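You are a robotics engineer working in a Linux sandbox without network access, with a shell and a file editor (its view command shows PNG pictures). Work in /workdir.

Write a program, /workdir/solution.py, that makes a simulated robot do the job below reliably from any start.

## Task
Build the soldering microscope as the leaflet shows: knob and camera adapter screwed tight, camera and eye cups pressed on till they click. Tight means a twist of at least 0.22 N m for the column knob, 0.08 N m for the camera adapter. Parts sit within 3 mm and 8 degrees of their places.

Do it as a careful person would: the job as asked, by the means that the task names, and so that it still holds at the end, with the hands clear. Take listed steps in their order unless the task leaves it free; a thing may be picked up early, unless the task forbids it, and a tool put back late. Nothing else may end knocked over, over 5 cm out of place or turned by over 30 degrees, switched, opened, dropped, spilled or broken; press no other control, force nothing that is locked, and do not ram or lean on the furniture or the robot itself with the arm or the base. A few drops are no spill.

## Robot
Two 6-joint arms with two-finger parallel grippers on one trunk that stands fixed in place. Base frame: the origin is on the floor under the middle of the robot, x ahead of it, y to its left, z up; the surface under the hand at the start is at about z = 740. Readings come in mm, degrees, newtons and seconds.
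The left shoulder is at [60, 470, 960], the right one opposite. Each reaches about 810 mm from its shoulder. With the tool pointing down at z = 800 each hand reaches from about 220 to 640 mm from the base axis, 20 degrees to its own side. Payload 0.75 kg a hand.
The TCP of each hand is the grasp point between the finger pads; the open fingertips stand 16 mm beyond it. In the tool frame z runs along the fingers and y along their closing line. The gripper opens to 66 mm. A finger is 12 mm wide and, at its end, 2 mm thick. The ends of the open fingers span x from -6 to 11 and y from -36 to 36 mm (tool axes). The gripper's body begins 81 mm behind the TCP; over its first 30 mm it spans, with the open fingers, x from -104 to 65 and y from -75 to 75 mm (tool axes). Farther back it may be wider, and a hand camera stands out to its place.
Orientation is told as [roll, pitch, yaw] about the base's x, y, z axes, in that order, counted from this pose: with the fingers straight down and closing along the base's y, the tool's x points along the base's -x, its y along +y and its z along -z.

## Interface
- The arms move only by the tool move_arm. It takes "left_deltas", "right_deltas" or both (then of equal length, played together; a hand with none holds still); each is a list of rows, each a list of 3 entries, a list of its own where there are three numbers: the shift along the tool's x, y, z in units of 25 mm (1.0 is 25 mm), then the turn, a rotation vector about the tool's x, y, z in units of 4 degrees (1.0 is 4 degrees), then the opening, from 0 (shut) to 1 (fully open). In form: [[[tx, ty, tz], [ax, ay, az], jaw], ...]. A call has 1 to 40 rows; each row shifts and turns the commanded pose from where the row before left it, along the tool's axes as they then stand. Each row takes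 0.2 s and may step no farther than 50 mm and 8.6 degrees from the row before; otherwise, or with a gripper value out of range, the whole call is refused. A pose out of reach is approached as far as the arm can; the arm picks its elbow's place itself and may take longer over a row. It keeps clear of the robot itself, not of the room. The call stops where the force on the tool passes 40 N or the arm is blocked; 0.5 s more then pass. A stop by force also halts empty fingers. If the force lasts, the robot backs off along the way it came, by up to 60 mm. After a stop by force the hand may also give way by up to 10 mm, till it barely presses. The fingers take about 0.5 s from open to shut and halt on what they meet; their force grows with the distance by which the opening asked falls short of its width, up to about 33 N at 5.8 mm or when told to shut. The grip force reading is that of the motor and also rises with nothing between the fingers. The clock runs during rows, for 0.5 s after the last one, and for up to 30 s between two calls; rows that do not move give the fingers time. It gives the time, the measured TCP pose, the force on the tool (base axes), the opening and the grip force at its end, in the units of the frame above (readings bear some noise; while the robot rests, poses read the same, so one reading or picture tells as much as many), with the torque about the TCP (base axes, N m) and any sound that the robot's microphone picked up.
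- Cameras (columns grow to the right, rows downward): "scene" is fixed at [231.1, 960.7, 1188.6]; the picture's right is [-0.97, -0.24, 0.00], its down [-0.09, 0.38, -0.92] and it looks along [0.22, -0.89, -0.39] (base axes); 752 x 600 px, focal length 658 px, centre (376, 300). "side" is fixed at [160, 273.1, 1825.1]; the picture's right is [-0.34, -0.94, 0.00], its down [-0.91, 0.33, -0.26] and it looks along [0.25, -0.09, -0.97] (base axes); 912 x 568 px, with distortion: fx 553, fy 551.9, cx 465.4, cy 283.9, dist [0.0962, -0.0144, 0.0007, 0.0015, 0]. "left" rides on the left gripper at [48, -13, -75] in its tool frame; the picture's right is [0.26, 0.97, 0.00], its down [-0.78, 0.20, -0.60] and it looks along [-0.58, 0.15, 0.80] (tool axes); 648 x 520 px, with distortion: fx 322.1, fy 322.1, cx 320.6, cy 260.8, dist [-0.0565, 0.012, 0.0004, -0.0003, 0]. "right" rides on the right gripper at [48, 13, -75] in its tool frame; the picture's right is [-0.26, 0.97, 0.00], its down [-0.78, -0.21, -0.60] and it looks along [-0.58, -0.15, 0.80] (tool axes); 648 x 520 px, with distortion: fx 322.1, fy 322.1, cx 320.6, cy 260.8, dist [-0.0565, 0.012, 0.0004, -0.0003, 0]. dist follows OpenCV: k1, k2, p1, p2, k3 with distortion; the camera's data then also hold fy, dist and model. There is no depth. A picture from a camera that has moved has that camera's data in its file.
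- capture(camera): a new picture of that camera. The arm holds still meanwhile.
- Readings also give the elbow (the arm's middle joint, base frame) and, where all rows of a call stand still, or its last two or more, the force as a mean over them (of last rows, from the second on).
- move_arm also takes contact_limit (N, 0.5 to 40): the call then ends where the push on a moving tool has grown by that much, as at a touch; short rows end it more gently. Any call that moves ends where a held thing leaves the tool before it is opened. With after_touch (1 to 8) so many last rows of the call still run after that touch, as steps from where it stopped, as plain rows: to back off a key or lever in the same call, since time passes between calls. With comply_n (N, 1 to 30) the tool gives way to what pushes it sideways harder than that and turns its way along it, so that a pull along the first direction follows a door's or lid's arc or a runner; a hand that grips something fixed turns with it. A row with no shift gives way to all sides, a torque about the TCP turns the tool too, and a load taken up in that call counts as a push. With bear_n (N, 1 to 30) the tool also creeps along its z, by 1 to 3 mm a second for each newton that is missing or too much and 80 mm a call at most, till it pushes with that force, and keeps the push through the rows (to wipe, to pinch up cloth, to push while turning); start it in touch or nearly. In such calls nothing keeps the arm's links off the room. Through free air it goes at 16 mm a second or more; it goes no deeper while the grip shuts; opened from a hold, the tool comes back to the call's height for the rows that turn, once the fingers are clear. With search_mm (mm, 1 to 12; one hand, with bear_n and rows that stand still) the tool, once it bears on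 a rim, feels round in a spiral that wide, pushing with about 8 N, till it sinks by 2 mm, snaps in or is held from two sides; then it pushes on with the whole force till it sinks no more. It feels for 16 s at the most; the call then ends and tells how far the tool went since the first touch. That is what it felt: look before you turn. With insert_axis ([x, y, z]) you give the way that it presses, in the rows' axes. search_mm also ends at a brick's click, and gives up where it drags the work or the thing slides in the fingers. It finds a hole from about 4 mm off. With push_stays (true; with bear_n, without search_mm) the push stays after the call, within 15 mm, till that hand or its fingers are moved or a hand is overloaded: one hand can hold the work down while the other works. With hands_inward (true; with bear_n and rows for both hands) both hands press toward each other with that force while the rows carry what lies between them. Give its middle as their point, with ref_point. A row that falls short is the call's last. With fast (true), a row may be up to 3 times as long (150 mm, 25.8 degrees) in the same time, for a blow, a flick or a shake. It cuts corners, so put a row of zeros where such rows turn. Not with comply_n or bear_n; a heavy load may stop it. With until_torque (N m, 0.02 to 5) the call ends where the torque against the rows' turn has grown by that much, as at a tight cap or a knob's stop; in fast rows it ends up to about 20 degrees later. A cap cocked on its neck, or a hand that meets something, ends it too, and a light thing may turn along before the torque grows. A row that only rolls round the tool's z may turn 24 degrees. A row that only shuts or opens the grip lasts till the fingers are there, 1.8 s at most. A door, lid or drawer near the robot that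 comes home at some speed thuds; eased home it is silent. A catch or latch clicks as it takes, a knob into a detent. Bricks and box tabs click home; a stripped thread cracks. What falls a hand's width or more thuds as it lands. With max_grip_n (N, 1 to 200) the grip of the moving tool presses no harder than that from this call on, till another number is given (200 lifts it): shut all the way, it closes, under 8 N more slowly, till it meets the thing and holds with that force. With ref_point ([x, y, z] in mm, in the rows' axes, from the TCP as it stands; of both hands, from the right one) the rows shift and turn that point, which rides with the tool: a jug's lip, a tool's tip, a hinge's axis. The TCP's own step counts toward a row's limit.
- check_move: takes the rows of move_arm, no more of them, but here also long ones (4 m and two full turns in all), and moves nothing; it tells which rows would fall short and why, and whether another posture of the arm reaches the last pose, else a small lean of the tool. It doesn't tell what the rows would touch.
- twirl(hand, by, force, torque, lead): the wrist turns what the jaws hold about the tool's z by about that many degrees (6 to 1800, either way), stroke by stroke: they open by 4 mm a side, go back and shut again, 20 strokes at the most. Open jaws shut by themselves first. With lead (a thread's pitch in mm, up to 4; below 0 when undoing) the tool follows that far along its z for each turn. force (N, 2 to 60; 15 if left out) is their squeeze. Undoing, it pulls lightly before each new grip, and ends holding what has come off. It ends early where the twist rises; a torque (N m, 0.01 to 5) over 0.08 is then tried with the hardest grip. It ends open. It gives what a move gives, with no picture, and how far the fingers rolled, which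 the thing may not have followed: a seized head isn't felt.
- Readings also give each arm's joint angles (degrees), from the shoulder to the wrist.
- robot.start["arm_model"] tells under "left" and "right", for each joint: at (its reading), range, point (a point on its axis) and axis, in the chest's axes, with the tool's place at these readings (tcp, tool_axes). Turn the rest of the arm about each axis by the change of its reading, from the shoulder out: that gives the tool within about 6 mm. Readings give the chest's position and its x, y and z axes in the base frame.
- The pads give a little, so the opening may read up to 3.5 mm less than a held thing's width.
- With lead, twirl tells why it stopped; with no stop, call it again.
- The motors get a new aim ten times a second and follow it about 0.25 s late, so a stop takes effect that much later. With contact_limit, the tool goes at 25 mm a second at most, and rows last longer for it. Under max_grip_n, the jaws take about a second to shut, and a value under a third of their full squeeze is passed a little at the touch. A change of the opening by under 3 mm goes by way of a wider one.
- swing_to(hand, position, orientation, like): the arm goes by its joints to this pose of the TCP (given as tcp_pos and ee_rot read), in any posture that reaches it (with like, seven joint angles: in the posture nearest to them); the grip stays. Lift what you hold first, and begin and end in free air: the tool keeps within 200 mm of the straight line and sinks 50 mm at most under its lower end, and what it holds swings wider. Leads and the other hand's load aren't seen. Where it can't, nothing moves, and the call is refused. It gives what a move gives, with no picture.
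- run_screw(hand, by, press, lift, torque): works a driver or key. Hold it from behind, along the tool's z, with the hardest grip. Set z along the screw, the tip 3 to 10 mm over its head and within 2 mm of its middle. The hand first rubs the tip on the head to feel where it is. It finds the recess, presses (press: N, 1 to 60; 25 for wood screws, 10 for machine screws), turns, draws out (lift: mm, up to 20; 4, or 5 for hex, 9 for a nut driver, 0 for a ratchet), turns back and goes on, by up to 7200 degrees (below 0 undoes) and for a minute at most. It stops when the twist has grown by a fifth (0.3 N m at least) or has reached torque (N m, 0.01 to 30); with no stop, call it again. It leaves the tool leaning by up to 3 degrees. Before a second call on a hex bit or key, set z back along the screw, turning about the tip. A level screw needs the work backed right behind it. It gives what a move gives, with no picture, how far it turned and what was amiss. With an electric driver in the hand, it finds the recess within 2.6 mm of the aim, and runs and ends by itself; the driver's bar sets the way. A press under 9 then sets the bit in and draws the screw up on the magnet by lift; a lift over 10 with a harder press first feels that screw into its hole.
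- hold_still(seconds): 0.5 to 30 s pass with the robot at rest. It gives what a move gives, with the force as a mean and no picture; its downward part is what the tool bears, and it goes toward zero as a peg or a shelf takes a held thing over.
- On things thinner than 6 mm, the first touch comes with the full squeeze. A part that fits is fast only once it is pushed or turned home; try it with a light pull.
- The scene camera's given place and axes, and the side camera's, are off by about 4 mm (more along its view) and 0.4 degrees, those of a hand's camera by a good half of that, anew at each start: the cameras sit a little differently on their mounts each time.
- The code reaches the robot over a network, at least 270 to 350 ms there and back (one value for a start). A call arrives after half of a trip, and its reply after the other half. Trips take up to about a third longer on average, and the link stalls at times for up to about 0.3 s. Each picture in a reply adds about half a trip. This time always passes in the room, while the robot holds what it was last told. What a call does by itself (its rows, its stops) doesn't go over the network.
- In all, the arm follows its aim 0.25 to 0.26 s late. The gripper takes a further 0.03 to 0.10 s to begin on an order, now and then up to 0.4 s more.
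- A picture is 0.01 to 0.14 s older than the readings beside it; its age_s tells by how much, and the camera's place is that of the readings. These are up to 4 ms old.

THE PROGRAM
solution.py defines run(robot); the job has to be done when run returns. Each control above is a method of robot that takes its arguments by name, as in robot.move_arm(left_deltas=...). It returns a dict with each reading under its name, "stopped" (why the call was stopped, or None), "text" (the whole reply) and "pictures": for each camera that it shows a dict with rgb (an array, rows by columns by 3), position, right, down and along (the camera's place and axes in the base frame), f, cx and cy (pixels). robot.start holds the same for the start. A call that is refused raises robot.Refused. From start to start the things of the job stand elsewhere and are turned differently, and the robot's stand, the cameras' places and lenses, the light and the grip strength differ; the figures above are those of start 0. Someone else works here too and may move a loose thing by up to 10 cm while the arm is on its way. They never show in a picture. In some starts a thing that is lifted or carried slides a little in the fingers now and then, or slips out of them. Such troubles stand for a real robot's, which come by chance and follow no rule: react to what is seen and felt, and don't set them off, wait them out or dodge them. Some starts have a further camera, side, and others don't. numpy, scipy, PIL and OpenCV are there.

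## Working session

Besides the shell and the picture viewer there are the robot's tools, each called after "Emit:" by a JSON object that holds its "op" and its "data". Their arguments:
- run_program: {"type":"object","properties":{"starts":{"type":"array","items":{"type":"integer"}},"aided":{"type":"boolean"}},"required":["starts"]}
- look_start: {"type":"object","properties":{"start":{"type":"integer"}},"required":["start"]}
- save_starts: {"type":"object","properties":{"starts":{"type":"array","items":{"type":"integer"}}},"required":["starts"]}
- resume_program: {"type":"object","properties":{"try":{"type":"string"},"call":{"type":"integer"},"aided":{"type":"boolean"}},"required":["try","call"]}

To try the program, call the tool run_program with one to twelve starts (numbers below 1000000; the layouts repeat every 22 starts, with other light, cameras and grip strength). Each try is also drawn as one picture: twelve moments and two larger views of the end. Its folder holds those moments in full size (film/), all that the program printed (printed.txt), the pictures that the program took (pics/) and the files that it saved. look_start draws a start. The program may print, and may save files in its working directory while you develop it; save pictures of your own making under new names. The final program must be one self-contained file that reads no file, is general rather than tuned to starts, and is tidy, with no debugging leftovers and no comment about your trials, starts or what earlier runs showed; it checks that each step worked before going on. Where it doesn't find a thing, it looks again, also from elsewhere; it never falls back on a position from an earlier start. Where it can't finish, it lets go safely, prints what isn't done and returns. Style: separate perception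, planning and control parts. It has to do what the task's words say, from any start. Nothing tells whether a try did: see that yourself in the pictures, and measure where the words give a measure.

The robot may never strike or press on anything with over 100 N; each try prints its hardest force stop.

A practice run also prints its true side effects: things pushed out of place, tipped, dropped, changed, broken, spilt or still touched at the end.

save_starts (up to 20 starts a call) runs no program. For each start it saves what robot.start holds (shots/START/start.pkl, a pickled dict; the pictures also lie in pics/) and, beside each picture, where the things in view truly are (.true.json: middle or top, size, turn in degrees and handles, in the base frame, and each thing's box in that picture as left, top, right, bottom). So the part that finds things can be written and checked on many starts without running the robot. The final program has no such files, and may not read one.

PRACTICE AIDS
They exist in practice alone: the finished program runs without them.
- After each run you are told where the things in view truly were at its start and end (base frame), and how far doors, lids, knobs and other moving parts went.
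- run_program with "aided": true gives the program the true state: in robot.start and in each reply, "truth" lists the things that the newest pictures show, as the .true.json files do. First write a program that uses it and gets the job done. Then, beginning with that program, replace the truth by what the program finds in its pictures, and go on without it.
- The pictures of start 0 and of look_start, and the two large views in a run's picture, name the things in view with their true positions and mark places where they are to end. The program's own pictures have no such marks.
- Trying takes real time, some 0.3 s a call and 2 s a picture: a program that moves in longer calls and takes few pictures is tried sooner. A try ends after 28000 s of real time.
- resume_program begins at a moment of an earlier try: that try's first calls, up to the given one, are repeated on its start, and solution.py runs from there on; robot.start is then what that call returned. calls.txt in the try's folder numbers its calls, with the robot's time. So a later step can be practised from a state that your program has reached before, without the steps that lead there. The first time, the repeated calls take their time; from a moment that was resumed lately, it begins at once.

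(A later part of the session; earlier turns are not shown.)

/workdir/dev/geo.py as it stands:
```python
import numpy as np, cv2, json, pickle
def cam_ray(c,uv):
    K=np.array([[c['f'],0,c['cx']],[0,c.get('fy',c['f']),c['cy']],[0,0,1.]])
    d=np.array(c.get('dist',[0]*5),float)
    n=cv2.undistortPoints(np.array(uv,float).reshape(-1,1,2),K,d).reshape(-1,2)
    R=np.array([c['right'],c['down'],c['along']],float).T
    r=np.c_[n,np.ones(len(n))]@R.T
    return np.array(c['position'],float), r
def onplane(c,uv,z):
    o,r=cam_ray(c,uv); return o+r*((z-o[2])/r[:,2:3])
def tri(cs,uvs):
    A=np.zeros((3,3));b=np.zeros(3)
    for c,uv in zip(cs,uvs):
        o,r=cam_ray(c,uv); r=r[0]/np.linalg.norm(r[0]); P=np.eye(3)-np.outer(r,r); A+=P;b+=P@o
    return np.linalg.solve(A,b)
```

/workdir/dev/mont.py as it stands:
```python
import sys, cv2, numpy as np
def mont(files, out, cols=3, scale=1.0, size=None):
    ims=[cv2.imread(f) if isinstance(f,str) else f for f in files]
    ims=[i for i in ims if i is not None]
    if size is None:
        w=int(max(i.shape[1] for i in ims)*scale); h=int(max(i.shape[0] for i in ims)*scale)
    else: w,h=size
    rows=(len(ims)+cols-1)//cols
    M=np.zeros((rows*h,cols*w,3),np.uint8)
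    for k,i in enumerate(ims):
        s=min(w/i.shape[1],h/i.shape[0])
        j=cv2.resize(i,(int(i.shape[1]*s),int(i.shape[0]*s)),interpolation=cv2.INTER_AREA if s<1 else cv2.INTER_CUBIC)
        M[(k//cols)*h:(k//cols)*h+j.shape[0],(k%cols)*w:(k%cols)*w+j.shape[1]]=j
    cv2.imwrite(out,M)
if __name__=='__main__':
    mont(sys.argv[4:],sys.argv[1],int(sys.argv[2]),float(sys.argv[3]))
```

View /workdir/view/a.png

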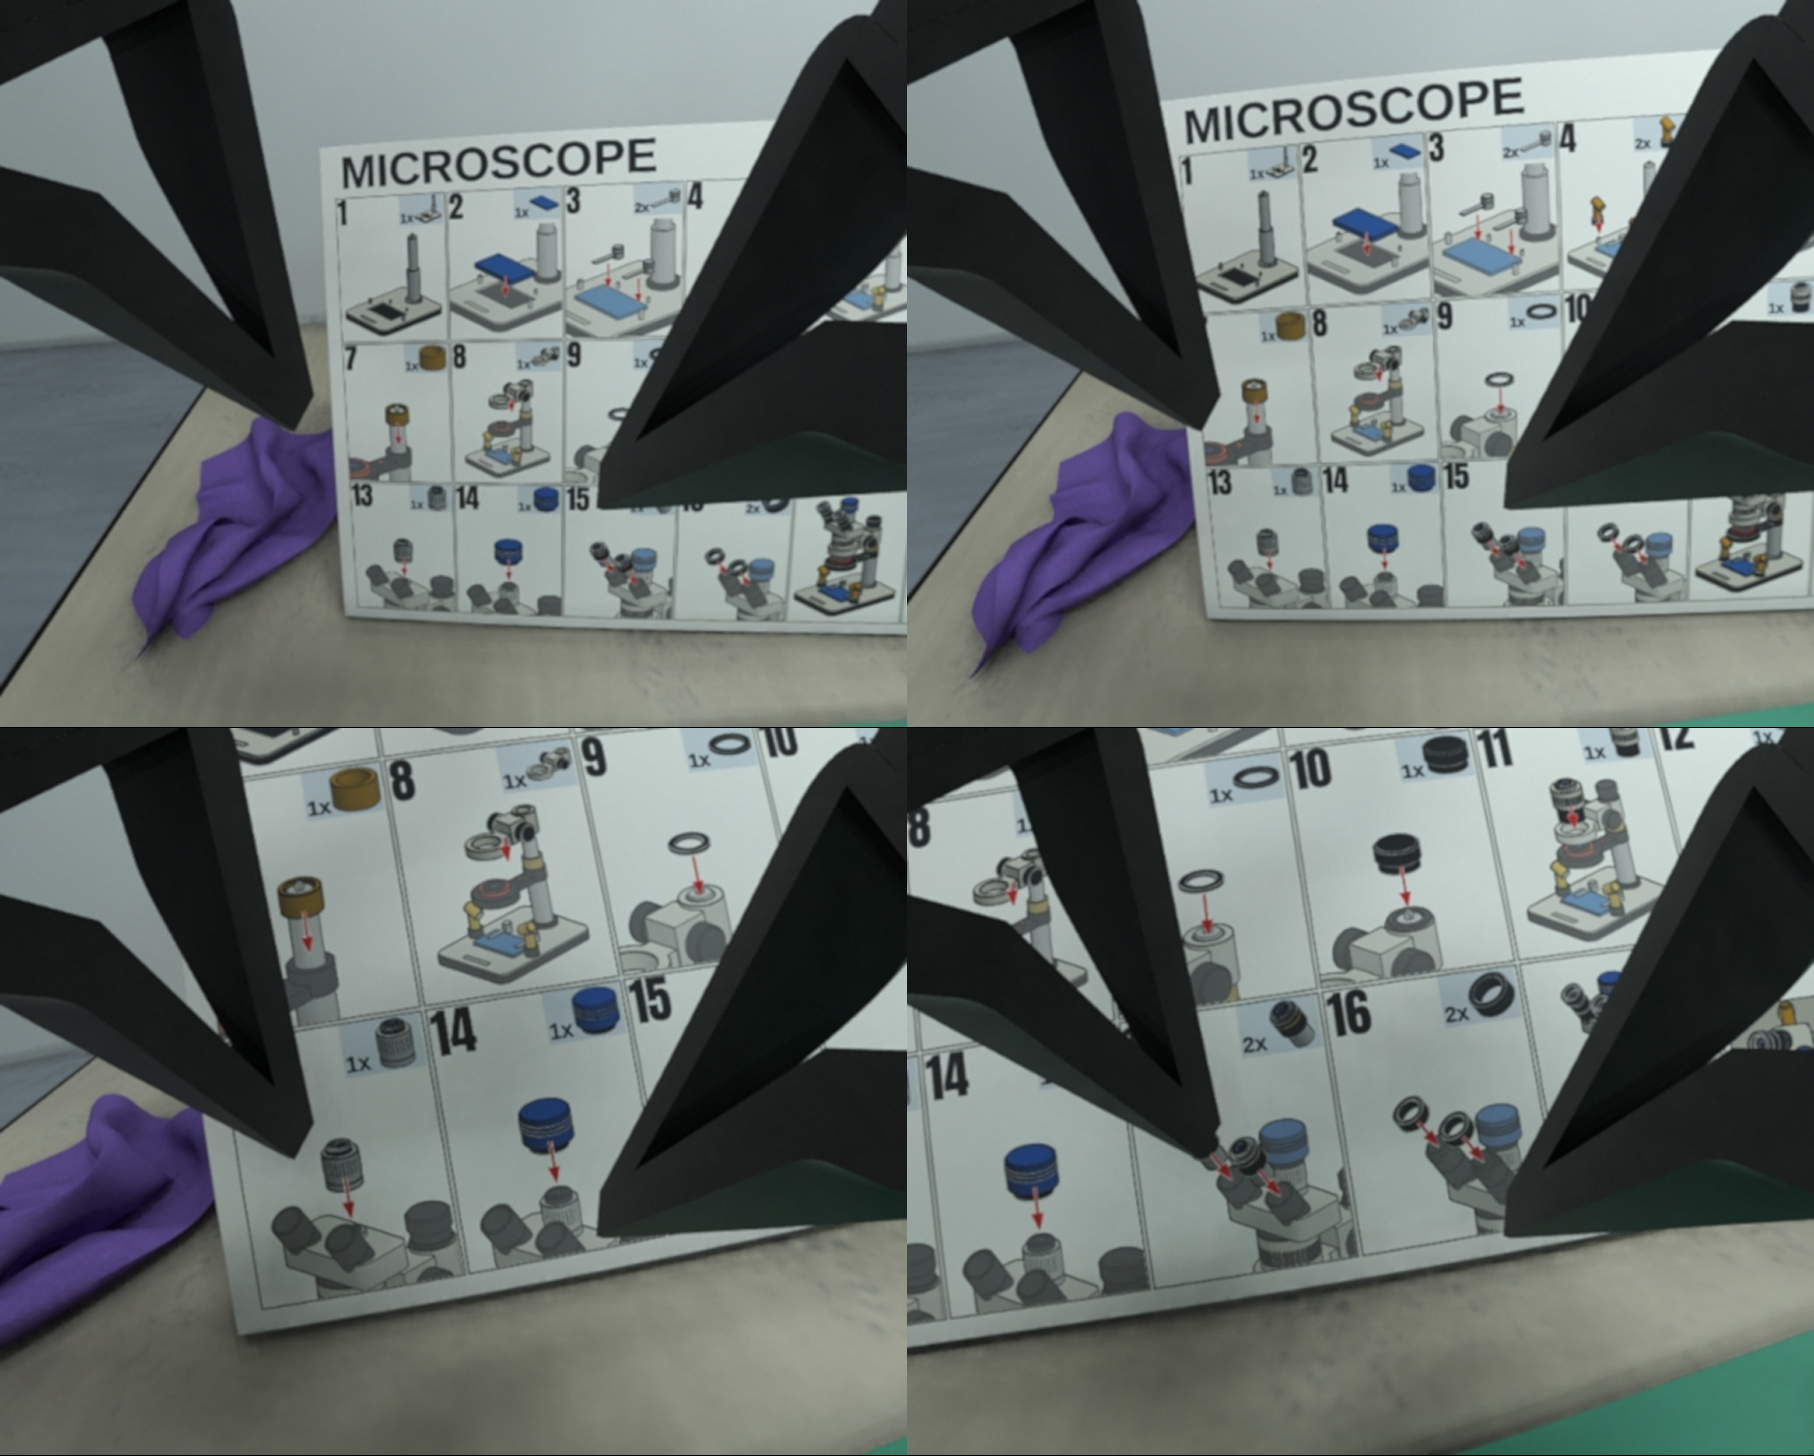

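```bash
cd /workdir
cat > dev/lib.py <<'E'
import numpy as np, time, pickle, cv2
from scipy.spatial.transform import Rotation as Rot
R0=np.diag([-1.,1,-1])
SG={'left':1,'right':-1}
def Rx(a): return Rot.from_euler('x',a,degrees=True).as_matrix()
def Ry(a): return Rot.from_euler('y',a,degrees=True).as_matrix()
def Rz(a): return Rot.from_euler('z',a,degrees=True).as_matrix()
def pose(r,h):
    R=Rot.from_euler('xyz',r[h+'_ee_rot'],degrees=True).as_matrix()@R0
    return np.array(r[h+'_tcp_pos'],float),R
def q6(r,h):
    q=r[h+'_joint angles']; return np.array([q[0],q[1],q[3],q[4],q[5],q[6]],float)
LO=np.array([-175,-104,2,-175,-105,-175.]);HI=np.array([175,70,178,175,126,175.])
def fk(h,q,full=False):
    s=-SG[h]
    p=np.array([60,470*SG[h],960.]); R=Rz(s*q[0])@Ry(q[1]); pts=[p]
    p=p+R@[60,0,300]; R=R@Ry(q[2]); pts.append(p)
    p=p+R@[0,0,300]; R=R@Rz(s*q[3])@Ry(q[4])@Rz(s*q[5]); pts.append(p)
    p=p+R@[0,0,199.7]
    return (p,R,pts) if full else (p,R)
def ik(h,p,R):
    s=-SG[h]; w=p-R[:,2]*199.7-[60,470*SG[h],960]
    az=np.degrees(np.arctan2(w[1],w[0])); r=np.hypot(w[0],w[1]); d=np.hypot(r,w[2]); L1=np.hypot(60,300);L2=300
    if d>L1+L2-0.01: return None
    a=np.degrees(np.arccos((L1*L1+d*d-L2*L2)/(2*L1*d))); b=np.degrees(np.arccos((L2*L2+d*d-L1*L1)/(2*L2*d)))
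    e=np.degrees(np.arctan2(r,w[2])); q2=e-a-11.31; q3=e+b-q2
    M=(Rz(az)@Ry(q2+q3)).T@R
    q5=np.degrees(np.arccos(np.clip(M[2,2],-1,1))); q4=np.degrees(np.arctan2(M[1,2],M[0,2])); q6_=np.degrees(np.arctan2(M[2,1],-M[2,0]))
    if abs(q4)>90 and q5<60: q4-=180*np.sign(q4); q5=-q5; q6_-=180*np.sign(q6_)
    return np.array([s*az,q2,q3,s*q4,q5,s*q6_])
def ok(h,p,R,m=2):
    q=ik(h,p,R); return q is not None and (q>LO+m).all() and (q<HI-m).all()
def toolR(h,p,tilt,roll=0):
    az=np.degrees(np.arctan2(p[1]-470*SG[h],p[0]-60))
    return Rz(az)@Ry(-tilt)@R0@Rz(roll)
def rows_to(p,R,p1,R1,jaw,step=40,ang=7):
    rv=Rot.from_matrix(R.T@R1).as_rotvec()
    n=int(max(1,np.ceil(np.linalg.norm(p1-p)/step),np.ceil(np.degrees(np.linalg.norm(rv))/ang)))
    rows=[];Rk=R
    for k in range(n):
        rows.append([list(Rk.T@(p1-p)/n/25),list(np.degrees(rv)/n/4),jaw])
        Rk=Rk@Rot.from_rotvec(rv/n).as_matrix()
    return rows
def orth(M):
    U,_,Vt=np.linalg.svd(M);return U@Vt
CT={'left':orth(np.array([[0.26,0.97,0],[-0.78,0.2,-0.6],[-0.58,0.15,0.8]]).T),'right':orth(np.array([[-0.26,0.97,0],[-0.78,-0.21,-0.6],[-0.58,-0.15,0.8]]).T)}
CP={'left':np.array([48,-13,-75.]),'right':np.array([48,13,-75.])}
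class Bot:
    def __init__(s,robot): s.rb=robot; s.r=robot.start; s.log=[]; s.jaw={'left':1.,'right':1.}
    def call(s,name,**k):
        r=getattr(s.rb,name)(**k)
        if 'left_tcp_pos' in r: s.r=r
        s.log.append((name,k,{a:b for a,b in r.items() if a!='pictures'},r.get('pictures'),{a:b for a,b in s.r.items() if a not in('pictures','text')})); return r
    def go(s,h,p1,R1,jaw=None,step=40,**k):
        if jaw is not None: s.jaw[h]=jaw
        p,R=pose(s.r,h); rows=rows_to(p,R,np.array(p1,float),R1,s.jaw[h],step)
        rows.append([[0,0,0],[0,0,0],s.jaw[h]])
        for i in range(0,len(rows),40): r=s.call('move_arm',**{h+'_deltas':rows[i:i+40]},**k)
        return r
    def cap(s,c): return s.call('capture',camera=c)['pictures'][c]
    def save(s): pickle.dump(s.log,open('log.pkl','wb'))
E
python3 - <<'E'
import sys; sys.path.insert(0,'/workdir/dev')
from lib import *
for s in range(0,24,4):
    S=pickle.load(open(f'/workdir/shots/{s}/start.pkl','rb'))
    for h in SG:
        q=np.array(S['arm_model'][h]['at'])[[0,1,3,4,5,6]]
        p,R=fk(h,q); p1,R1=pose(S,h)
        c=S['pictures'][h]; C=np.array([c['right'],c['down'],c['along']]).T
        print(s,h,(p-p1).round(1),np.degrees(Rot.from_matrix(R.T@R1).as_rotvec()).round(2),(ik(h,p1,R1)-q).round(1),(R1.T@(c['position']-p1)).round(1),(R1.T@C).T.round(3).tolist(),c['cx'],c['cy'],c['dist'][0])
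E
```

```text
0 left [ 0.3 -0.3 -0. ] [ 0.02 -0.08 -0.07] [-0.  -0.1  0.2 -0.  -0.1  0. ] [ 47.9 -12.6 -75.2] [[0.255, 0.967, -0.001], [-0.777, 0.204, -0.595], [-0.575, 0.153, 0.803]] 320.6 260.8 -0.0565
0 right [ 0.2  0.5 -0.3] [-0.02 -0.09  0.05] [ 0.  -0.2  0.2 -0.1 -0.1  0.1] [ 47.3  12.8 -74.3] [[-0.256, 0.967, 0.001], [-0.777, -0.206, -0.595], [-0.575, -0.153, 0.804]] 320.6 260.8 -0.0565
4 left [-0.  -0.3 -0.1] [-0.03 -0.06 -0.04] [ 0.  -0.   0.  -0.1 -0.   0. ] [ 48.1 -12.6 -74.8] [[0.256, 0.967, -0.001], [-0.776, 0.205, -0.596], [-0.576, 0.153, 0.803]] 320.6 260.8 -0.0565
4 right [ 0.2  0.2 -0. ] [-0.01 -0.09  0.  ] [ 0.  -0.1  0.1 -0.1 -0.1  0. ] [ 47.9  12.9 -74.3] [[-0.257, 0.966, -0.0], [-0.776, -0.206, -0.596], [-0.576, -0.153, 0.803]] 320.6 260.8 -0.0565
8 left [ 0.2 -0.3 -0.1] [ 0.03 -0.09 -0.  ] [ 0.  -0.1  0.2 -0.1 -0.1  0. ] [ 47.9 -12.9 -75. ] [[0.256, 0.967, 0.0], [-0.776, 0.206, -0.596], [-0.577, 0.153, 0.803]] 320.6 260.8 -0.0565
8 right [ 0.1  0.3 -0.2] [ 0.03 -0.04  0.01] [-0.  -0.1  0.  -0.  -0.   0. ] [ 48.1  12.8 -74.4] [[-0.257, 0.966, 0.0], [-0.775, -0.206, -0.597], [-0.577, -0.154, 0.802]] 320.6 260.8 -0.0565
12 left [ 0.5 -0.5 -0.1] [ 0.03 -0.01 -0.02] [-0.  -0.1  0.2  0.  -0.1  0. ] [ 47.6 -13.1 -75.2] [[0.257, 0.966, 0.0], [-0.774, 0.206, -0.599], [-0.578, 0.154, 0.801]] 320.6 260.8 -0.0565
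12 right [-0.   0.2 -0.1] [ 0.03 -0.    0.02] [-0. -0.  0. -0.  0.  0.] [ 48.1  12.5 -74.3] [[-0.256, 0.967, -0.001], [-0.774, -0.205, -0.599], [-0.579, -0.153, 0.801]] 320.6 260.8 -0.0565
16 left [ 0.3 -0.4 -0.2] [ 0.04 -0.08 -0.07] [-0.  -0.2  0.2 -0.  -0.1  0.1] [ 48.  -12.8 -75.1] [[0.256, 0.967, -0.0], [-0.776, 0.205, -0.597], [-0.577, 0.153, 0.803]] 320.6 260.8 -0.0565
16 right [0.2 0.4 0.2] [-0.03 -0.04  0.06] [-0.  -0.1  0.2 -0.  -0.1  0.1] [ 47.7  13.1 -74.5] [[-0.255, 0.967, 0.001], [-0.776, -0.204, -0.597], [-0.577, -0.153, 0.802]] 320.6 260.8 -0.0565
20 left [ 0.3 -0.3 -0. ] [-0.01 -0.09 -0.08] [ 0.  -0.1  0.2 -0.1 -0.1  0.1] [ 47.9 -12.7 -75. ] [[0.255, 0.967, -0.001], [-0.777, 0.204, -0.596], [-0.576, 0.152, 0.803]] 320.6 260.8 -0.0565
20 right [ 0.1  0.4 -0.1] [-0.05 -0.06 -0.  ] [-0.  -0.1  0.2 -0.  -0.1 -0. ] [ 47.8  13.1 -74.6] [[-0.257, 0.966, 0.001], [-0.776, -0.206, -0.596], [-0.576, -0.154, 0.803]] 320.6 260.8 -0.0565
```

```bash
cd /workdir; cat >> dev/geo.py <<'E'
def proj(c,P):
    R=np.array([c['right'],c['down'],c['along']],float)
    q=(np.asarray(P,float)-c['position'])@R.T
    x=q[...,0]/q[...,2];y=q[...,1]/q[...,2];k=c.get('dist',[0]*5);r2=x*x+y*y;g=1+k[0]*r2+k[1]*r2*r2
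    xd=x*g+2*k[2]*x*y+k[3]*(r2+2*x*x);yd=y*g+k[2]*(r2+2*y*y)+2*k[3]*x*y
    return np.stack([c['f']*xd+c['cx'],c.get('fy',c['f'])*yd+c['cy']],-1)
def rect(c,z,xr=(200,900),yr=(-800,600),res=2.):
    X,Y=np.meshgrid(np.arange(xr[1],xr[0],-res),np.arange(yr[1],yr[0],-res),indexing='ij')
    uv=proj(c,np.stack([X,Y,X*0+z],-1)).astype(np.float32)
    return cv2.remap(np.ascontiguousarray(c['rgb'][...,::-1]),uv[...,0],uv[...,1],cv2.INTER_LINEAR)
E
python3 - <<'E'
import sys; sys.path.insert(0,'/workdir/dev')
from geo import *
from mont import mont
ims=[]
for s in range(22):
    S=pickle.load(open(f'/workdir/shots/{s}/start.pkl','rb'))['pictures']
    im=rect(S['side'],755,res=2.8)
    cv2.putText(im,str(s),(5,20),0,0.7,(0,0,255),2)
    for sg in (1,-1): cv2.circle(im,(int((600-470*sg)/2.8),int((900-60)/2.8)),int(598/2.8),(0,0,255),1)
    ims.append(im)
mont(ims,'view/a.png',4)
E
```

```text
(no output)
```

View /workdir/view/a.png

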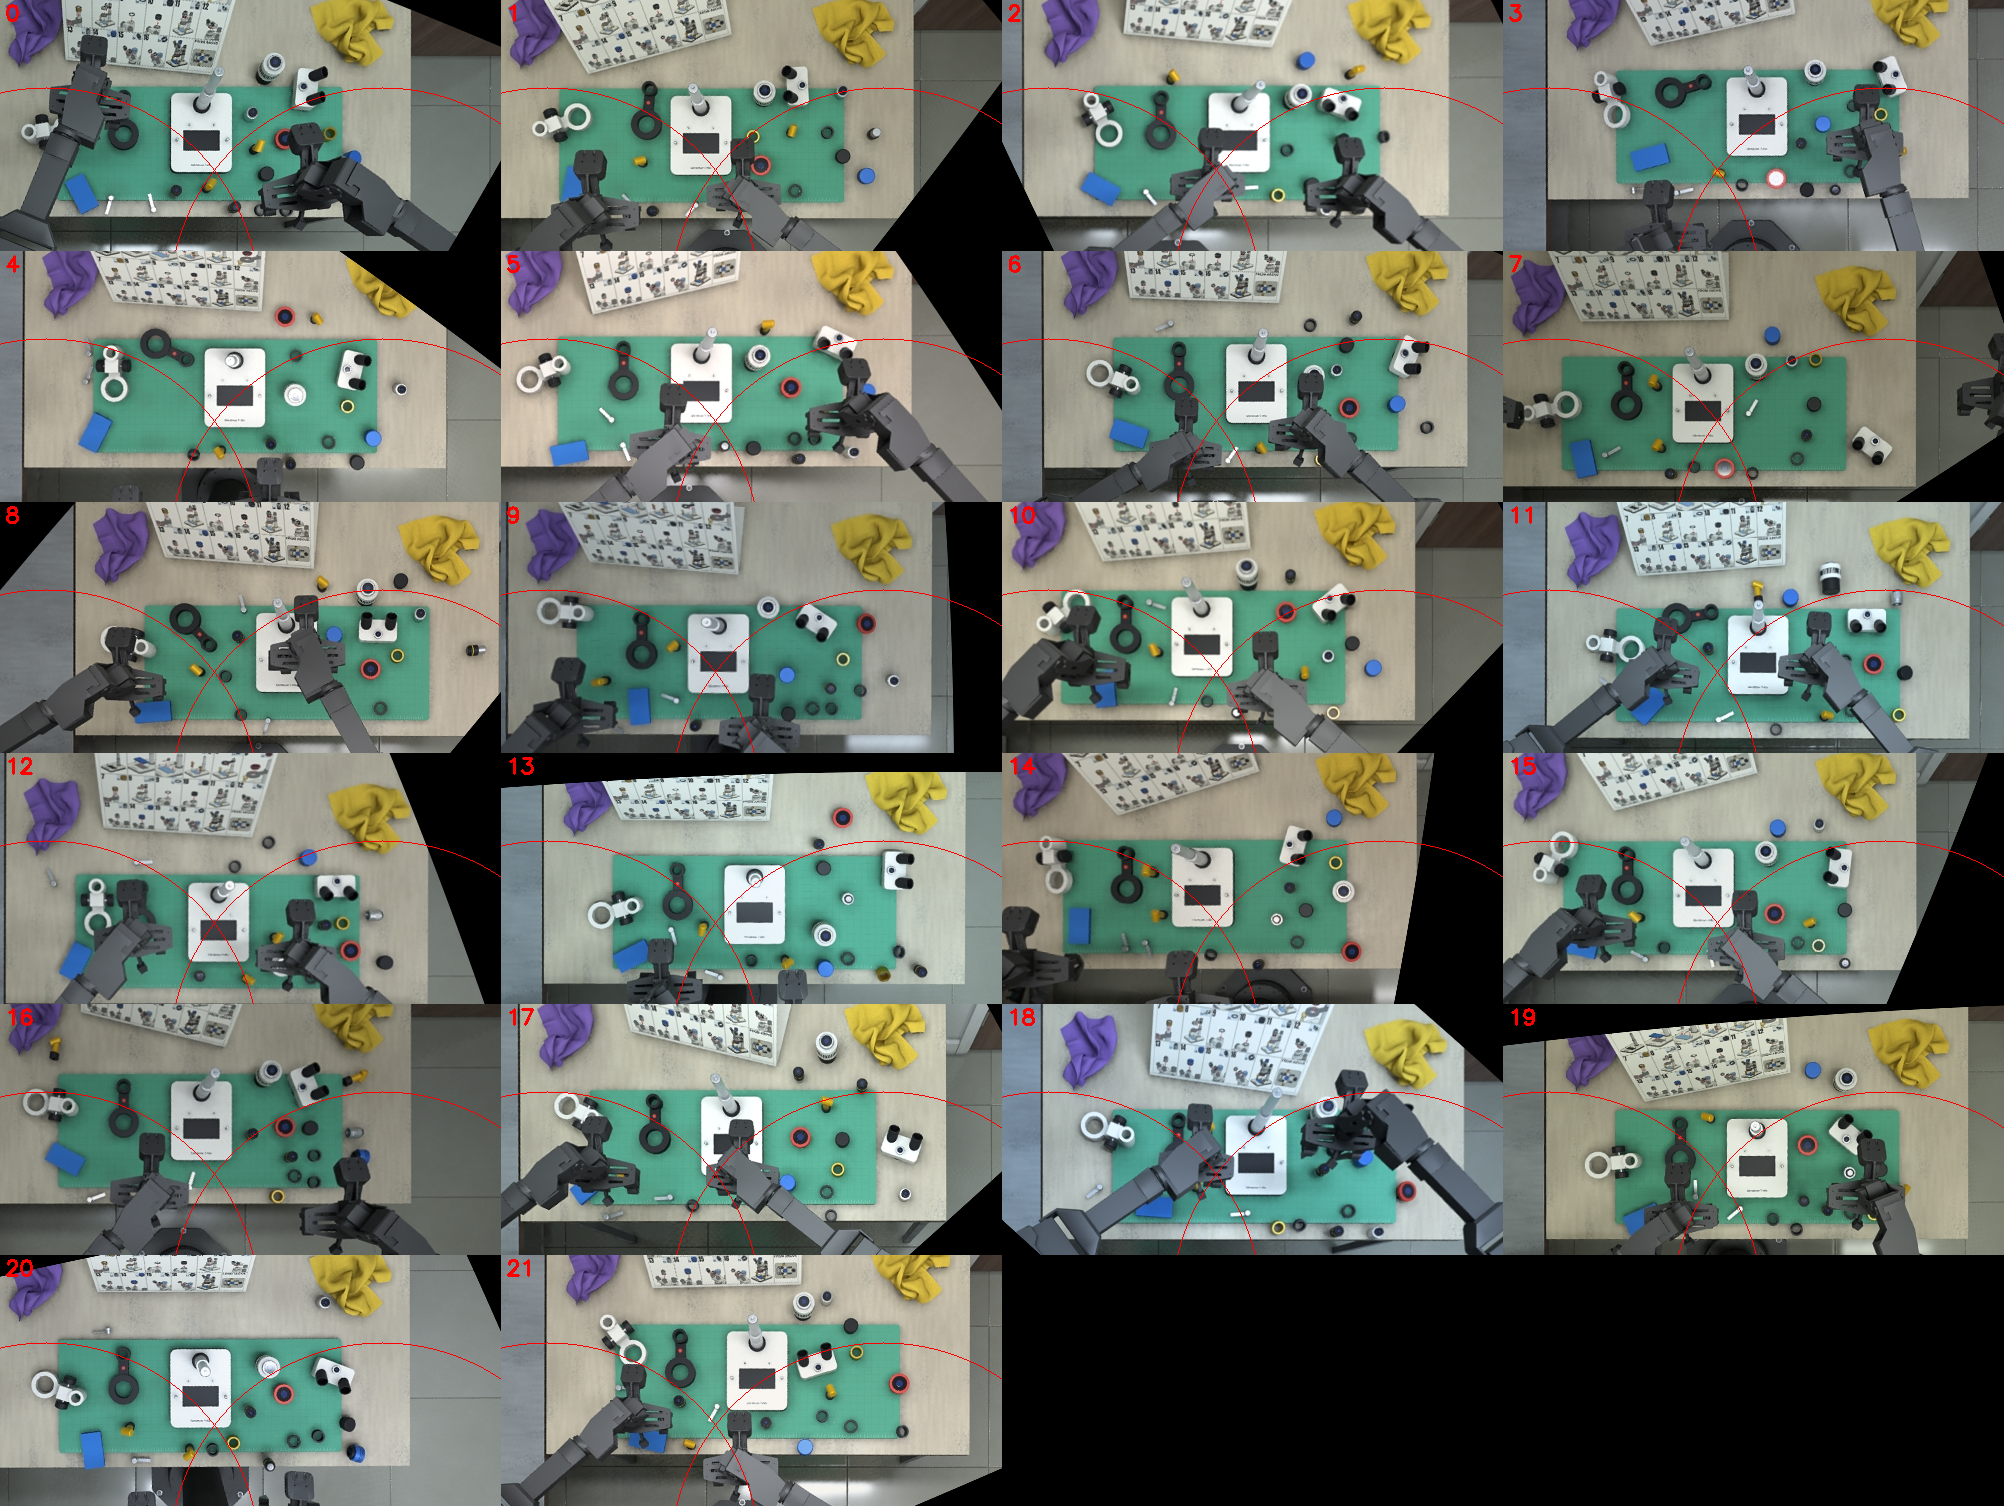

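Emit:
{"op": "save_starts", "data": {"starts": [34,56,78,100,122,144,166,188]}}

```text
shots/34: start.pkl, pics/000_scene.true.json, pics/000_right.true.json, pics/000_left.true.json, pics/000_side.true.json
shots/56: start.pkl, pics/000_scene.true.json, pics/000_right.true.json, pics/000_left.true.json, pics/000_side.true.json
shots/78: start.pkl, pics/000_scene.true.json, pics/000_right.true.json, pics/000_left.true.json, pics/000_side.true.json
shots/100: start.pkl, pics/000_scene.true.json, pics/000_right.true.json, pics/000_left.true.json, pics/000_side.true.json
shots/122: start.pkl, pics/000_scene.true.json, pics/000_right.true.json, pics/000_left.true.json, pics/000_side.true.json
shots/144: start.pkl, pics/000_scene.true.json, pics/000_right.true.json, pics/000_left.true.json, pics/000_side.true.json
shots/166: start.pkl, pics/000_scene.true.json, pics/000_right.true.json, pics/000_left.true.json, pics/000_side.true.json
shots/188: start.pkl, pics/000_scene.true.json, pics/000_right.true.json, pics/000_left.true.json, pics/000_side.true.json
```

```bash
cd /workdir; python3 - <<'E'
import pickle,cv2,numpy as np
for s in list(range(24))+[34,56,78,100,122,144,166,188]:
    S=pickle.load(open(f'shots/{s}/start.pkl','rb'))['pictures']
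    o=[]
    for h in ('left','right'):
        g=cv2.cvtColor(S[h]['rgb'],cv2.COLOR_RGB2GRAY).astype(np.float32)
        a=np.hypot(cv2.Sobel(g,-1,1,0),cv2.Sobel(g,-1,0,1)); gb=cv2.GaussianBlur(g,(0,0),2); b=np.hypot(cv2.Sobel(gb,-1,1,0),cv2.Sobel(gb,-1,0,1))
        m=b>np.percentile(b,98)
        o.append('%s sharp %.2f mean %s noise %.1f'%(h,np.percentile(a[m]/b[m],80),np.percentile(S[h]['rgb'].reshape(-1,3),90,axis=0),np.median(np.abs(g-cv2.GaussianBlur(g,(0,0),1.5)))*1.5))
    print(s,*o)
E
```

```text
0 left sharp 2.05 mean [169. 180. 177.] noise 1.1 right sharp 2.64 mean [148. 153. 147.] noise 1.3
1 left sharp 2.91 mean [210. 217. 206.] noise 1.6 right sharp 2.43 mean [162. 168. 157.] noise 1.2
2 left sharp 1.99 mean [197. 203. 199.] noise 1.2 right sharp 2.42 mean [198. 192. 181.] noise 1.3
3 left sharp 2.34 mean [201. 198. 195.] noise 1.4 right sharp 2.18 mean [203. 191. 178.] noise 1.2
4 left sharp 2.58 mean [169. 173. 174.] noise 1.4 right sharp 2.01 mean [176. 169. 162.] noise 1.1
5 left sharp 2.14 mean [252. 254. 254.] noise 1.5 right sharp 2.50 mean [189. 184. 173.] noise 1.2
6 left sharp 1.97 mean [160. 163. 152.] noise 1.2 right sharp 2.37 mean [188. 184. 176.] noise 1.2
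7 left sharp 2.38 mean [168. 171. 165.] noise 1.1 right sharp 2.13 mean [137. 140. 126.] noise 0.9
8 left sharp 2.42 mean [165. 175. 177.] noise 1.2 right sharp 1.99 mean [227. 221. 207.] noise 1.2
9 left sharp 2.49 mean [204. 207. 201.] noise 1.2 right sharp 1.96 mean [178. 174. 172.] noise 1.1
10 left sharp 2.11 mean [230. 231. 208.] noise 1.3 right sharp 2.26 mean [183. 178. 155.] noise 1.2
11 left sharp 2.81 mean [227. 239. 232.] noise 1.5 right sharp 2.11 mean [193. 192. 189.] noise 1.1
12 left sharp 2.84 mean [201. 212. 210.] noise 1.3 right sharp 2.33 mean [182. 194. 194.] noise 1.2
13 left sharp 2.75 mean [223. 225. 213.] noise 1.3 right sharp 2.70 mean [207. 211. 213.] noise 1.4
14 left sharp 2.29 mean [184. 196. 196.] noise 1.3 right sharp 2.42 mean [163. 164. 158.] noise 1.3
15 left sharp 2.14 mean [204. 213. 210.] noise 1.2 right sharp 2.33 mean [195. 193. 175.] noise 1.3
16 left sharp 2.57 mean [184. 187. 182.] noise 1.4 right sharp 2.00 mean [172. 167. 158.] noise 1.1
17 left sharp 2.36 mean [173. 167. 150.] noise 1.3 right sharp 2.36 mean [185. 186. 175.] noise 1.3
18 left sharp 2.35 mean [197. 211. 219.] noise 1.3 right sharp 2.42 mean [248. 254. 254.] noise 1.3
19 left sharp 2.12 mean [246. 243. 223.] noise 1.3 right sharp 2.72 mean [178. 166. 152.] noise 1.2
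20 left sharp 1.89 mean [209. 205. 208.] noise 1.2 right sharp 2.27 mean [197. 190. 186.] noise 1.2
21 left sharp 2.75 mean [200. 197. 186.] noise 1.4 right sharp 2.18 mean [190. 189. 182.] noise 1.3
22 left sharp 2.20 mean [158. 173. 184.] noise 1.2 right sharp 2.36 mean [167. 171. 179.] noise 1.2
23 left sharp 2.55 mean [209. 225. 234.] noise 1.4 right sharp 2.54 mean [189. 199. 206.] noise 1.3
34 left sharp 1.96 mean [181. 188. 182.] noise 1.1 right sharp 2.10 mean [183. 182. 173.] noise 1.1
56 left sharp 2.88 mean [182. 197. 198.] noise 1.3 right sharp 2.41 mean [198. 209. 210.] noise 1.2
78 left sharp 2.53 mean [200. 214. 216.] noise 1.3 right sharp 2.38 mean [188. 197. 193.] noise 1.2
100 left sharp 2.19 mean [215. 211. 198.] noise 1.3 right sharp 2.67 mean [199. 206. 203.] noise 1.2
122 left sharp 1.96 mean [188. 190. 176.] noise 1.2 right sharp 2.60 mean [174. 178. 167.] noise 1.2
144 left sharp 2.25 mean [181. 188. 191.] noise 1.2 right sharp 2.25 mean [164. 173. 175.] noise 1.1
166 left sharp 2.42 mean [209. 207. 203.] noise 1.2 right sharp 2.31 mean [193. 211. 225.] noise 1.1
188 left sharp 2.34 mean [169. 174. 173.] noise 1.1 right sharp 2.18 mean [197. 198. 195.] noise 1.2
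```

```bash
cd /workdir; cat >> dev/lib.py <<'E'
G=np.array([[x,y,z] for x in(-104,-50,0,65) for y in(-75,-35,0,35,75) for z in(-81,-111,-150)]+[[x,y,z] for x in(-10,15) for y in(-40,0,40) for z in(16,-20,-50)]+[[65,y,-60] for y in(-25,25)],float)
def clear(h,q,col,floor=822):
    p,R,pts=fk(h,q,True); P=p+G@R.T
    A=np.array([pts[1]+(pts[2]-pts[1])*t for t in np.linspace(0,1,10)]+[pts[2]+(p-pts[2])*t for t in(0.2,0.4)])
    def dcol(P): return np.sqrt((P[:,0]-col[0])**2+(P[:,1]-col[1])**2+np.maximum(P[:,2]-960,0)**2)
    d=min(dcol(P).min()-45,dcol(A).min()-60,P[:,2].min()-floor)
    lf=(P[:,0]-(col[0]+75+(P[:,2]-740)*0.55))[(np.abs(P[:,1]-col[1]-170)<260)]
    if len(lf): d=min(d,-lf.max())
    return d
def jrows(h,p,R,qs,jaw):
    rows=[]
    for q in qs:
        p1,R1=fk(h,q); rows+=rows_to(p,R,p1,R1,jaw,48,8.3); p,R=p1,R1
    return rows
def jpath(h,qa,qb):
    n=int(np.ceil(max(np.abs(qb-qa)/[3.5,3.5,4,7,7,7])))+1
    return [qa+(qb-qa)*t for t in np.linspace(0,1,n+1)[1:]]
def gojoint(b,h,qb,col,floor=822,jaw=1.):
    qa=q6(b.r,h); path=jpath(h,qa,qb)
    if min(clear(h,q,col,floor) for q in path)<-8:
        up=lambda q:np.array([q[0],min(q[1],15),70,q[3],q[4],q[5]])
        path=jpath(h,qa,up(qa))+jpath(h,up(qa),up(qb))+jpath(h,up(qb),qb)
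    rows=jrows(h,*pose(b.r,h),path,jaw)+[[[0,0,0],[0,0,0],jaw]]
    for i in range(0,len(rows),40): r=b.call('move_arm',**{h+'_deltas':rows[i:i+40]})
    if r['stopped']: print('STOP',r['stopped'])
    return r
def lookq(h,P,d,want,col,rng,floor=822,n=3000,off=(0,-0.15)):
    best=None
    ray=CT[h]@np.array([off[0],off[1],1.]); ray/=np.linalg.norm(ray)
    for k in range(n):
        R=toolR(h,P,rng.uniform(-35,75),rng.uniform(-170,170))@Ry(0)
        R=Rz(rng.normal()*25)@R
        v=R@ray; c=1-v@want
        if best and c>best[0]: continue
        p=P-v*d-R@CP[h]
        q=ik(h,p,R)
        if q is None or (q<LO+3).any() or (q>HI-3).any() or q[2]<25 or abs(q[3])>80 or q[4]<15: continue
        if clear(h,q,col,floor)<0: continue
        best=(c,q)
    return best and best[1]
def dirv(az,el): return np.array([np.cos(np.radians(el))*np.cos(np.radians(az)),np.cos(np.radians(el))*np.sin(np.radians(az)),-np.sin(np.radians(el))])
PARK={'left':np.array([-20,0,80,0,95,0.]),'right':np.array([-20,0,80,0,95,0.])}
E
cat > solution.py <<'E'
import sys; sys.path.insert(0,'/workdir/dev')
from lib import *
def run(robot):
    b=Bot(robot); rng=np.random.default_rng(0); t0=time.time()
    col=(550,-110)
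    for h in SG: gojoint(b,h,PARK[h],col)
    b.cap('side'); b.cap('scene')
    T={t['name']+str(i):np.array(t['centre']) for i,t in enumerate(robot.start['truth'])}
    T['camera']=np.array([300,-310,760.]);T['cup']=np.array([345,-518,750.]);T['base']=np.array([470,-110,770.]);T['coltop']=np.array([550,-110,940.])
    for h in SG:
        for n,P in T.items():
            if (P[1]>0)!=(h=='left') and n not in('base','coltop'): continue
            az=np.degrees(np.arctan2(P[1]-470*SG[h],P[0]-60))
            for w in (dirv(az,90),dirv(az,30),dirv(az+90*SG[h]*(1 if P[0]>450 else -1),40)):
                for d in (165,190,220,260):
                    q=lookq(h,P,d+(60 if n=='base' else 0),w,col,rng,n=1500,floor=815)
                    if q is not None: break
                if q is None: print('none',n); continue
                gojoint(b,h,q,col,815); b.cap(h); print(len(b.log),h,n,d,q.round(),(q6(b.r,h)-q).round(1),round(time.time()-t0))
        gojoint(b,h,PARK[h],col)
    b.save()
E
```

```text
(no output)
```

Emit:
{"op": "run_program", "data": {"starts": [13], "aided": true}}

```text
start 13: the program crashed; ended at 281 s after 76 calls; force stops 0; side effects: none; picture: runs/005_start13/film.png
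truly, at the start (base frame, mm): blue stage plate middle [328.0, 231.0, 753.0], turned -63.0 degrees; stage clip middle [386.0, 118.0, 757.0], turned -75.0 degrees; stage clip middle [274.0, 4.0, 748.0], turned 161.0 degrees; yellow spot lamp middle [411.0, 32.0, 782.0], turned 166.0 degrees; yellow spot lamp middle [320.0, -199.0, 782.0], turned -65.0 degrees; ring light middle [510.0, 105.0, 761.0], turned -90.0 degrees; red guard lens middle [717.0, -356.0, 750.0], turned 169.0 degrees; brass spacer sleeve middle [280.0, -471.0, 757.0], turned 122.0 degrees; focus arm middle [457.0, 278.0, 771.0], turned -162.0 degrees; black column washer middle [322.0, -372.0, 758.0], turned -90.0 degrees; zoom body middle [401.0, -296.0, 788.0], turned -134.0 degrees; prism head middle [571.0, -502.0, 781.0], turned -2.0 degrees; eyepiece middle [643.0, -285.0, 764.0], turned 95.0 degrees; eyepiece middle [293.0, -568.0, 764.0], turned 4.0 degrees; column knob middle [576.0, -301.0, 761.0], turned -109.0 degrees; camera adapter middle [493.0, -366.0, 768.0], turned 2.0 degrees
truly, at the end (base frame, mm): blue stage plate middle [328.0, 231.0, 753.0], turned -63.0 degrees; stage clip middle [386.0, 118.0, 757.0], turned -75.0 degrees; stage clip middle [274.0, 4.0, 748.0], turned 161.0 degrees; yellow spot lamp middle [411.0, 32.0, 782.0], turned 166.0 degrees; yellow spot lamp middle [320.0, -199.0, 782.0], turned -65.0 degrees; ring light middle [510.0, 105.0, 761.0], turned -90.0 degrees; red guard lens middle [717.0, -356.0, 750.0], turned 169.0 degrees; brass spacer sleeve middle [280.0, -471.0, 757.0], turned 122.0 degrees; focus arm middle [457.0, 278.0, 771.0], turned -162.0 degrees; black column washer middle [322.0, -372.0, 758.0], turned -90.0 degrees; zoom body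 middle [401.0, -296.0, 788.0], turned -134.0 degrees; prism head middle [571.0, -502.0, 781.0], turned -2.0 degrees; eyepiece middle [643.0, -285.0, 764.0], turned 95.0 degrees; eyepiece middle [293.0, -568.0, 764.0], turned 4.0 degrees; column knob middle [576.0, -301.0, 761.0], turned -109.0 degrees; camera adapter middle [493.0, -366.0, 768.0], turned 2.0 degrees
p4 165 [ 46.   2. 137.   0.  24. -20.] [-0.1  0.6 -0.2 -0.1  0.9 -0.3] 295
67 right yellow spot lamp4 165 [  36.   22.  103.    9.   66. -100.] [ 0.3 -0.6  0.5  0.3 -0.1 -0.3] 301
69 right red guard lens6 190 [  13.   59.   37.  -12.   61. -166.] [ 0.   1.1 -1.6  1.   1.  -0.4] 311
71 right red guard lens6 190 [  8.  62.  30.   2.  81. -23.] [ 0.   0.7 -0.2 -0.1 -0.6 -0.7] 321
73 right red guard lens6 190 [ 10.  55.  46.   5.  55. 125.] [-0.5  0.8 -0.3 -0.1  0.2  0.2] 330
76 right brass spacer sleeve7 190 [  21.  -23.  163.  -48.   28. -111.] [ 1.1  0.6 -3.5  0.8  1.6  8.5] 348
/workdir/dev/lib.py:25: RuntimeWarning: invalid value encountered in arccos
  a=np.degrees(np.arccos((L1*L1+d*d-L2*L2)/(2*L1*d))); b=np.degrees(np.arccos((L2*L2+d*d-L1*L1)/(2*L2*d)))
  r = _umath_linalg.det(a, signature=signature)
Traceback (most recent call last):
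  File "solution.py", line 19, in run
    gojoint(b,h,q,col,815); b.cap(h); print(len(b.log),h,n,d,q.round(),(q6(b.r,h)-q).round(1),round(time.time()-t0))
    ~~~~~~~^^^^^^^^^^^^^^^
  File "/workdir/dev/lib.py", line 84, in gojoint
    rows=jrows(h,*pose(b.r,h),path,jaw)+[[[0,0,0],[0,0,0],jaw]]
         ~~~~~^^^^^^^^^^^^^^^^^^^^^^^^^
  File "/workdir/dev/lib.py", line 74, in jrows
    p1,R1=fk(h,q); rows+=rows_to(p,R,p1,R1,jaw,48,8.3); p,R=p1,R1
                         ~~~~~~~^^^^^^^^^^^^^^^^^^^^^^
  File "/workdir/dev/lib.py", line 37, in rows_to
    rv=Rot.from_matrix(R.T@R1).as_rotvec()
       ~~~~~~~~~~~~~~~^^^^^^^^
  File "scipy/spatial/transform/_rotation.pyx", line 1159, in scipy.spatial.transform._rotation.Rotation.from_matrix
numpy.linalg.LinAlgError: SVD did not converge
```

```bash
cd /workdir; python3 - <<'E'
import re
s=open('dev/lib.py').read()
s=s.replace("""def Rx(a): return Rot.from_euler('x',a,degrees=True).as_matrix()
def Ry(a): return Rot.from_euler('y',a,degrees=True).as_matrix()
def Rz(a): return Rot.from_euler('z',a,degrees=True).as_matrix()
""","""import math
def cs(a): a=math.radians(a); return math.cos(a),math.sin(a)
def Rx(a): c,s=cs(a); return np.array([[1,0,0],[0,c,-s],[0,s,c]])
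def Ry(a): c,s=cs(a); return np.array([[c,0,s],[0,1,0],[-s,0,c]])
def Rz(a): c,s=cs(a); return np.array([[c,-s,0],[s,c,0],[0,0,1]])
""").replace("if d>L1+L2-0.01: return None","if d>L1+L2-0.01 or d<180: return None")
open('dev/lib.py','w').write(s)
s=open('solution.py').read()
s=s.replace("            if (P[1]>0)!=(h=='left') and n not in('base','coltop'): continue\n","            if h=='left' or n[:4] in('blue','stag','yell','ring','red ','focu') : continue\n")
s=s.replace("    b.save()\n","    b.save()\n").replace("print(len(b.log),h,n,d,q.round(),(q6(b.r,h)-q).round(1),round(time.time()-t0))","open('idx.txt','a').write(f'{len(b.log)} {h} {n} {time.time():.0f}\\n')")
open('solution.py','w').write(s)
E
grep -E '^[0-9]+ ' runs/005_start13/printed.txt | cut -c1-30 | tr '\n' ';'; ls runs/005_start13/pics/*.png | xargs -n1 basename | tr '\n' ' '
```

```text
6 left blue stage plate0 190 [;8 left blue stage plate0 190 [;10 left blue stage plate0 190 ;12 left stage clip1 190 [ 48. ;14 left stage clip1 190 [ 50. ;16 left stage clip1 190 [  36.;19 left stage clip2 190 [ 65. ;22 left stage clip2 190 [ 65. ;24 left stage clip2 190 [  59.;26 left yellow spot lamp3 165 ;28 left yellow spot lamp3 165 ;30 left yellow spot lamp3 165 ;33 left ring light5 165 [ 38. ;36 left ring light5 165 [ 39. ;38 left ring light5 165 [42. 5;40 left focus arm8 165 [  31. ;42 left focus arm8 165 [ 28.  ;44 left focus arm8 165 [31. 25;46 left base 165 [ 54.  59.  3;48 left base 165 [ 51.  39.  7;50 left base 165 [ 70.  60.  3;53 left coltop 165 [ 38.  54. ;55 left coltop 165 [38. 55. 32;59 left coltop 165 [  64.   54;63 right yellow spot lamp4 165;65 right yellow spot lamp4 165;67 right yellow spot lamp4 165;69 right red guard lens6 190 [;71 right red guard lens6 190 [;73 right red guard lens6 190 [;76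 right brass spacer sleeve7 ;000_left.png 000_right.png 000_scene.png 000_side.png 005_side.png 006_scene.png 009_left.png 012_left.png 015_left.png 018_left.png 021_left.png 024_left.png 028_left.png 032_left.png 035_left.png 038_left.png 041_left.png 044_left.png 048_left.png 052_left.png 054_left.png 057_left.png 059_left.png 062_left.png 064_left.png 067_left.png 069_left.png 073_left.png 075_left.png 080_left.png 085_right.png 088_right.png 090_right.png 093_right.png 095_right.png 098_right.png 102_right.png 
```

Emit:
{"op": "run_program", "data": {"starts": [13,35], "aided": true}}

```text
start 13: the program ran to its end; ended at 256 s after 83 calls; force stops 0; side effects: none; picture: runs/006_start13/film.png
truly, at the start (base frame, mm): blue stage plate middle [328.0, 231.0, 753.0], turned -63.0 degrees; stage clip middle [386.0, 118.0, 757.0], turned -75.0 degrees; stage clip middle [274.0, 4.0, 748.0], turned 161.0 degrees; yellow spot lamp middle [411.0, 32.0, 782.0], turned 166.0 degrees; yellow spot lamp middle [320.0, -199.0, 782.0], turned -65.0 degrees; ring light middle [510.0, 105.0, 761.0], turned -90.0 degrees; red guard lens middle [717.0, -356.0, 750.0], turned 169.0 degrees; brass spacer sleeve middle [280.0, -471.0, 757.0], turned 122.0 degrees; focus arm middle [457.0, 278.0, 771.0], turned -162.0 degrees; black column washer middle [322.0, -372.0, 758.0], turned -90.0 degrees; zoom body middle [401.0, -296.0, 788.0], turned -134.0 degrees; prism head middle [571.0, -502.0, 781.0], turned -2.0 degrees; eyepiece middle [643.0, -285.0, 764.0], turned 95.0 degrees; eyepiece middle [293.0, -568.0, 764.0], turned 4.0 degrees; column knob middle [576.0, -301.0, 761.0], turned -109.0 degrees; camera adapter middle [493.0, -366.0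, 768.0], turned 2.0 degrees
truly, at the end (base frame, mm): blue stage plate middle [328.0, 231.0, 753.0], turned -63.0 degrees; stage clip middle [386.0, 118.0, 757.0], turned -75.0 degrees; stage clip middle [274.0, 4.0, 748.0], turned 161.0 degrees; yellow spot lamp middle [411.0, 32.0, 782.0], turned 166.0 degrees; yellow spot lamp middle [320.0, -199.0, 782.0], turned -65.0 degrees; ring light middle [510.0, 105.0, 761.0], turned -90.0 degrees; red guard lens middle [717.0, -356.0, 750.0], turned 169.0 degrees; brass spacer sleeve middle [280.0, -471.0, 757.0], turned 122.0 degrees; focus arm middle [457.0, 278.0, 771.0], turned -162.0 degrees; black column washer middle [322.0, -372.0, 758.0], turned -90.0 degrees; zoom body middle [401.0, -296.0, 788.0], turned -134.0 degrees; prism head middle [571.0, -502.0, 781.0], turned -2.0 degrees; eyepiece middle [643.0, -285.0, 764.0], turned 95.0 degrees; eyepiece middle [293.0, -568.0, 764.0], turned 4.0 degrees; column knob middle [576.0, -301.0, 761.0], turned -109.0 degrees; camera adapter middle [493.0, -366.0, 768.0], turned 2.0 degrees

start 35: the program ran to its end; ended at 254 s after 83 calls; force stops 0; side effects: none; picture: runs/006_start35/film.png
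truly, at the start (base frame, mm): blue stage plate middle [328.0, 231.0, 753.0], turned -63.0 degrees; stage clip middle [386.0, 118.0, 757.0], turned -75.0 degrees; stage clip middle [274.0, 4.0, 748.0], turned 161.0 degrees; yellow spot lamp middle [411.0, 32.0, 782.0], turned 166.0 degrees; yellow spot lamp middle [320.0, -199.0, 782.0], turned -65.0 degrees; ring light middle [510.0, 105.0, 761.0], turned -90.0 degrees; red guard lens middle [717.0, -356.0, 750.0], turned 169.0 degrees; brass spacer sleeve middle [280.0, -471.0, 757.0], turned 122.0 degrees; focus arm middle [457.0, 277.0, 771.0], turned -162.0 degrees; black column washer middle [322.0, -372.0, 758.0], turned -90.0 degrees; zoom body middle [401.0, -296.0, 788.0], turned -134.0 degrees; prism head middle [571.0, -502.0, 781.0], turned -2.0 degrees; eyepiece middle [643.0, -286.0, 764.0], turned 95.0 degrees; eyepiece middle [293.0, -568.0, 764.0], turned 4.0 degrees; column knob middle [576.0, -301.0, 761.0], turned -109.0 degrees; camera adapter middle [493.0, -366.0, 768.0], turned 2.0 degrees
truly, at the end (base frame, mm): blue stage plate middle [328.0, 231.0, 753.0], turned -63.0 degrees; stage clip middle [386.0, 118.0, 757.0], turned -75.0 degrees; stage clip middle [274.0, 4.0, 748.0], turned 161.0 degrees; yellow spot lamp middle [411.0, 32.0, 782.0], turned 166.0 degrees; yellow spot lamp middle [320.0, -199.0, 782.0], turned -65.0 degrees; ring light middle [510.0, 105.0, 761.0], turned -90.0 degrees; red guard lens middle [717.0, -356.0, 750.0], turned 169.0 degrees; brass spacer sleeve middle [280.0, -471.0, 757.0], turned 122.0 degrees; focus arm middle [457.0, 277.0, 771.0], turned -162.0 degrees; black column washer middle [322.0, -372.0, 758.0], turned -90.0 degrees; zoom body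 middle [401.0, -296.0, 788.0], turned -134.0 degrees; prism head middle [571.0, -502.0, 781.0], turned -2.0 degrees; eyepiece middle [643.0, -286.0, 764.0], turned 95.0 degrees; eyepiece middle [293.0, -568.0, 764.0], turned 4.0 degrees; column knob middle [576.0, -301.0, 761.0], turned -109.0 degrees; camera adapter middle [493.0, -366.0, 768.0], turned 2.0 degrees
```

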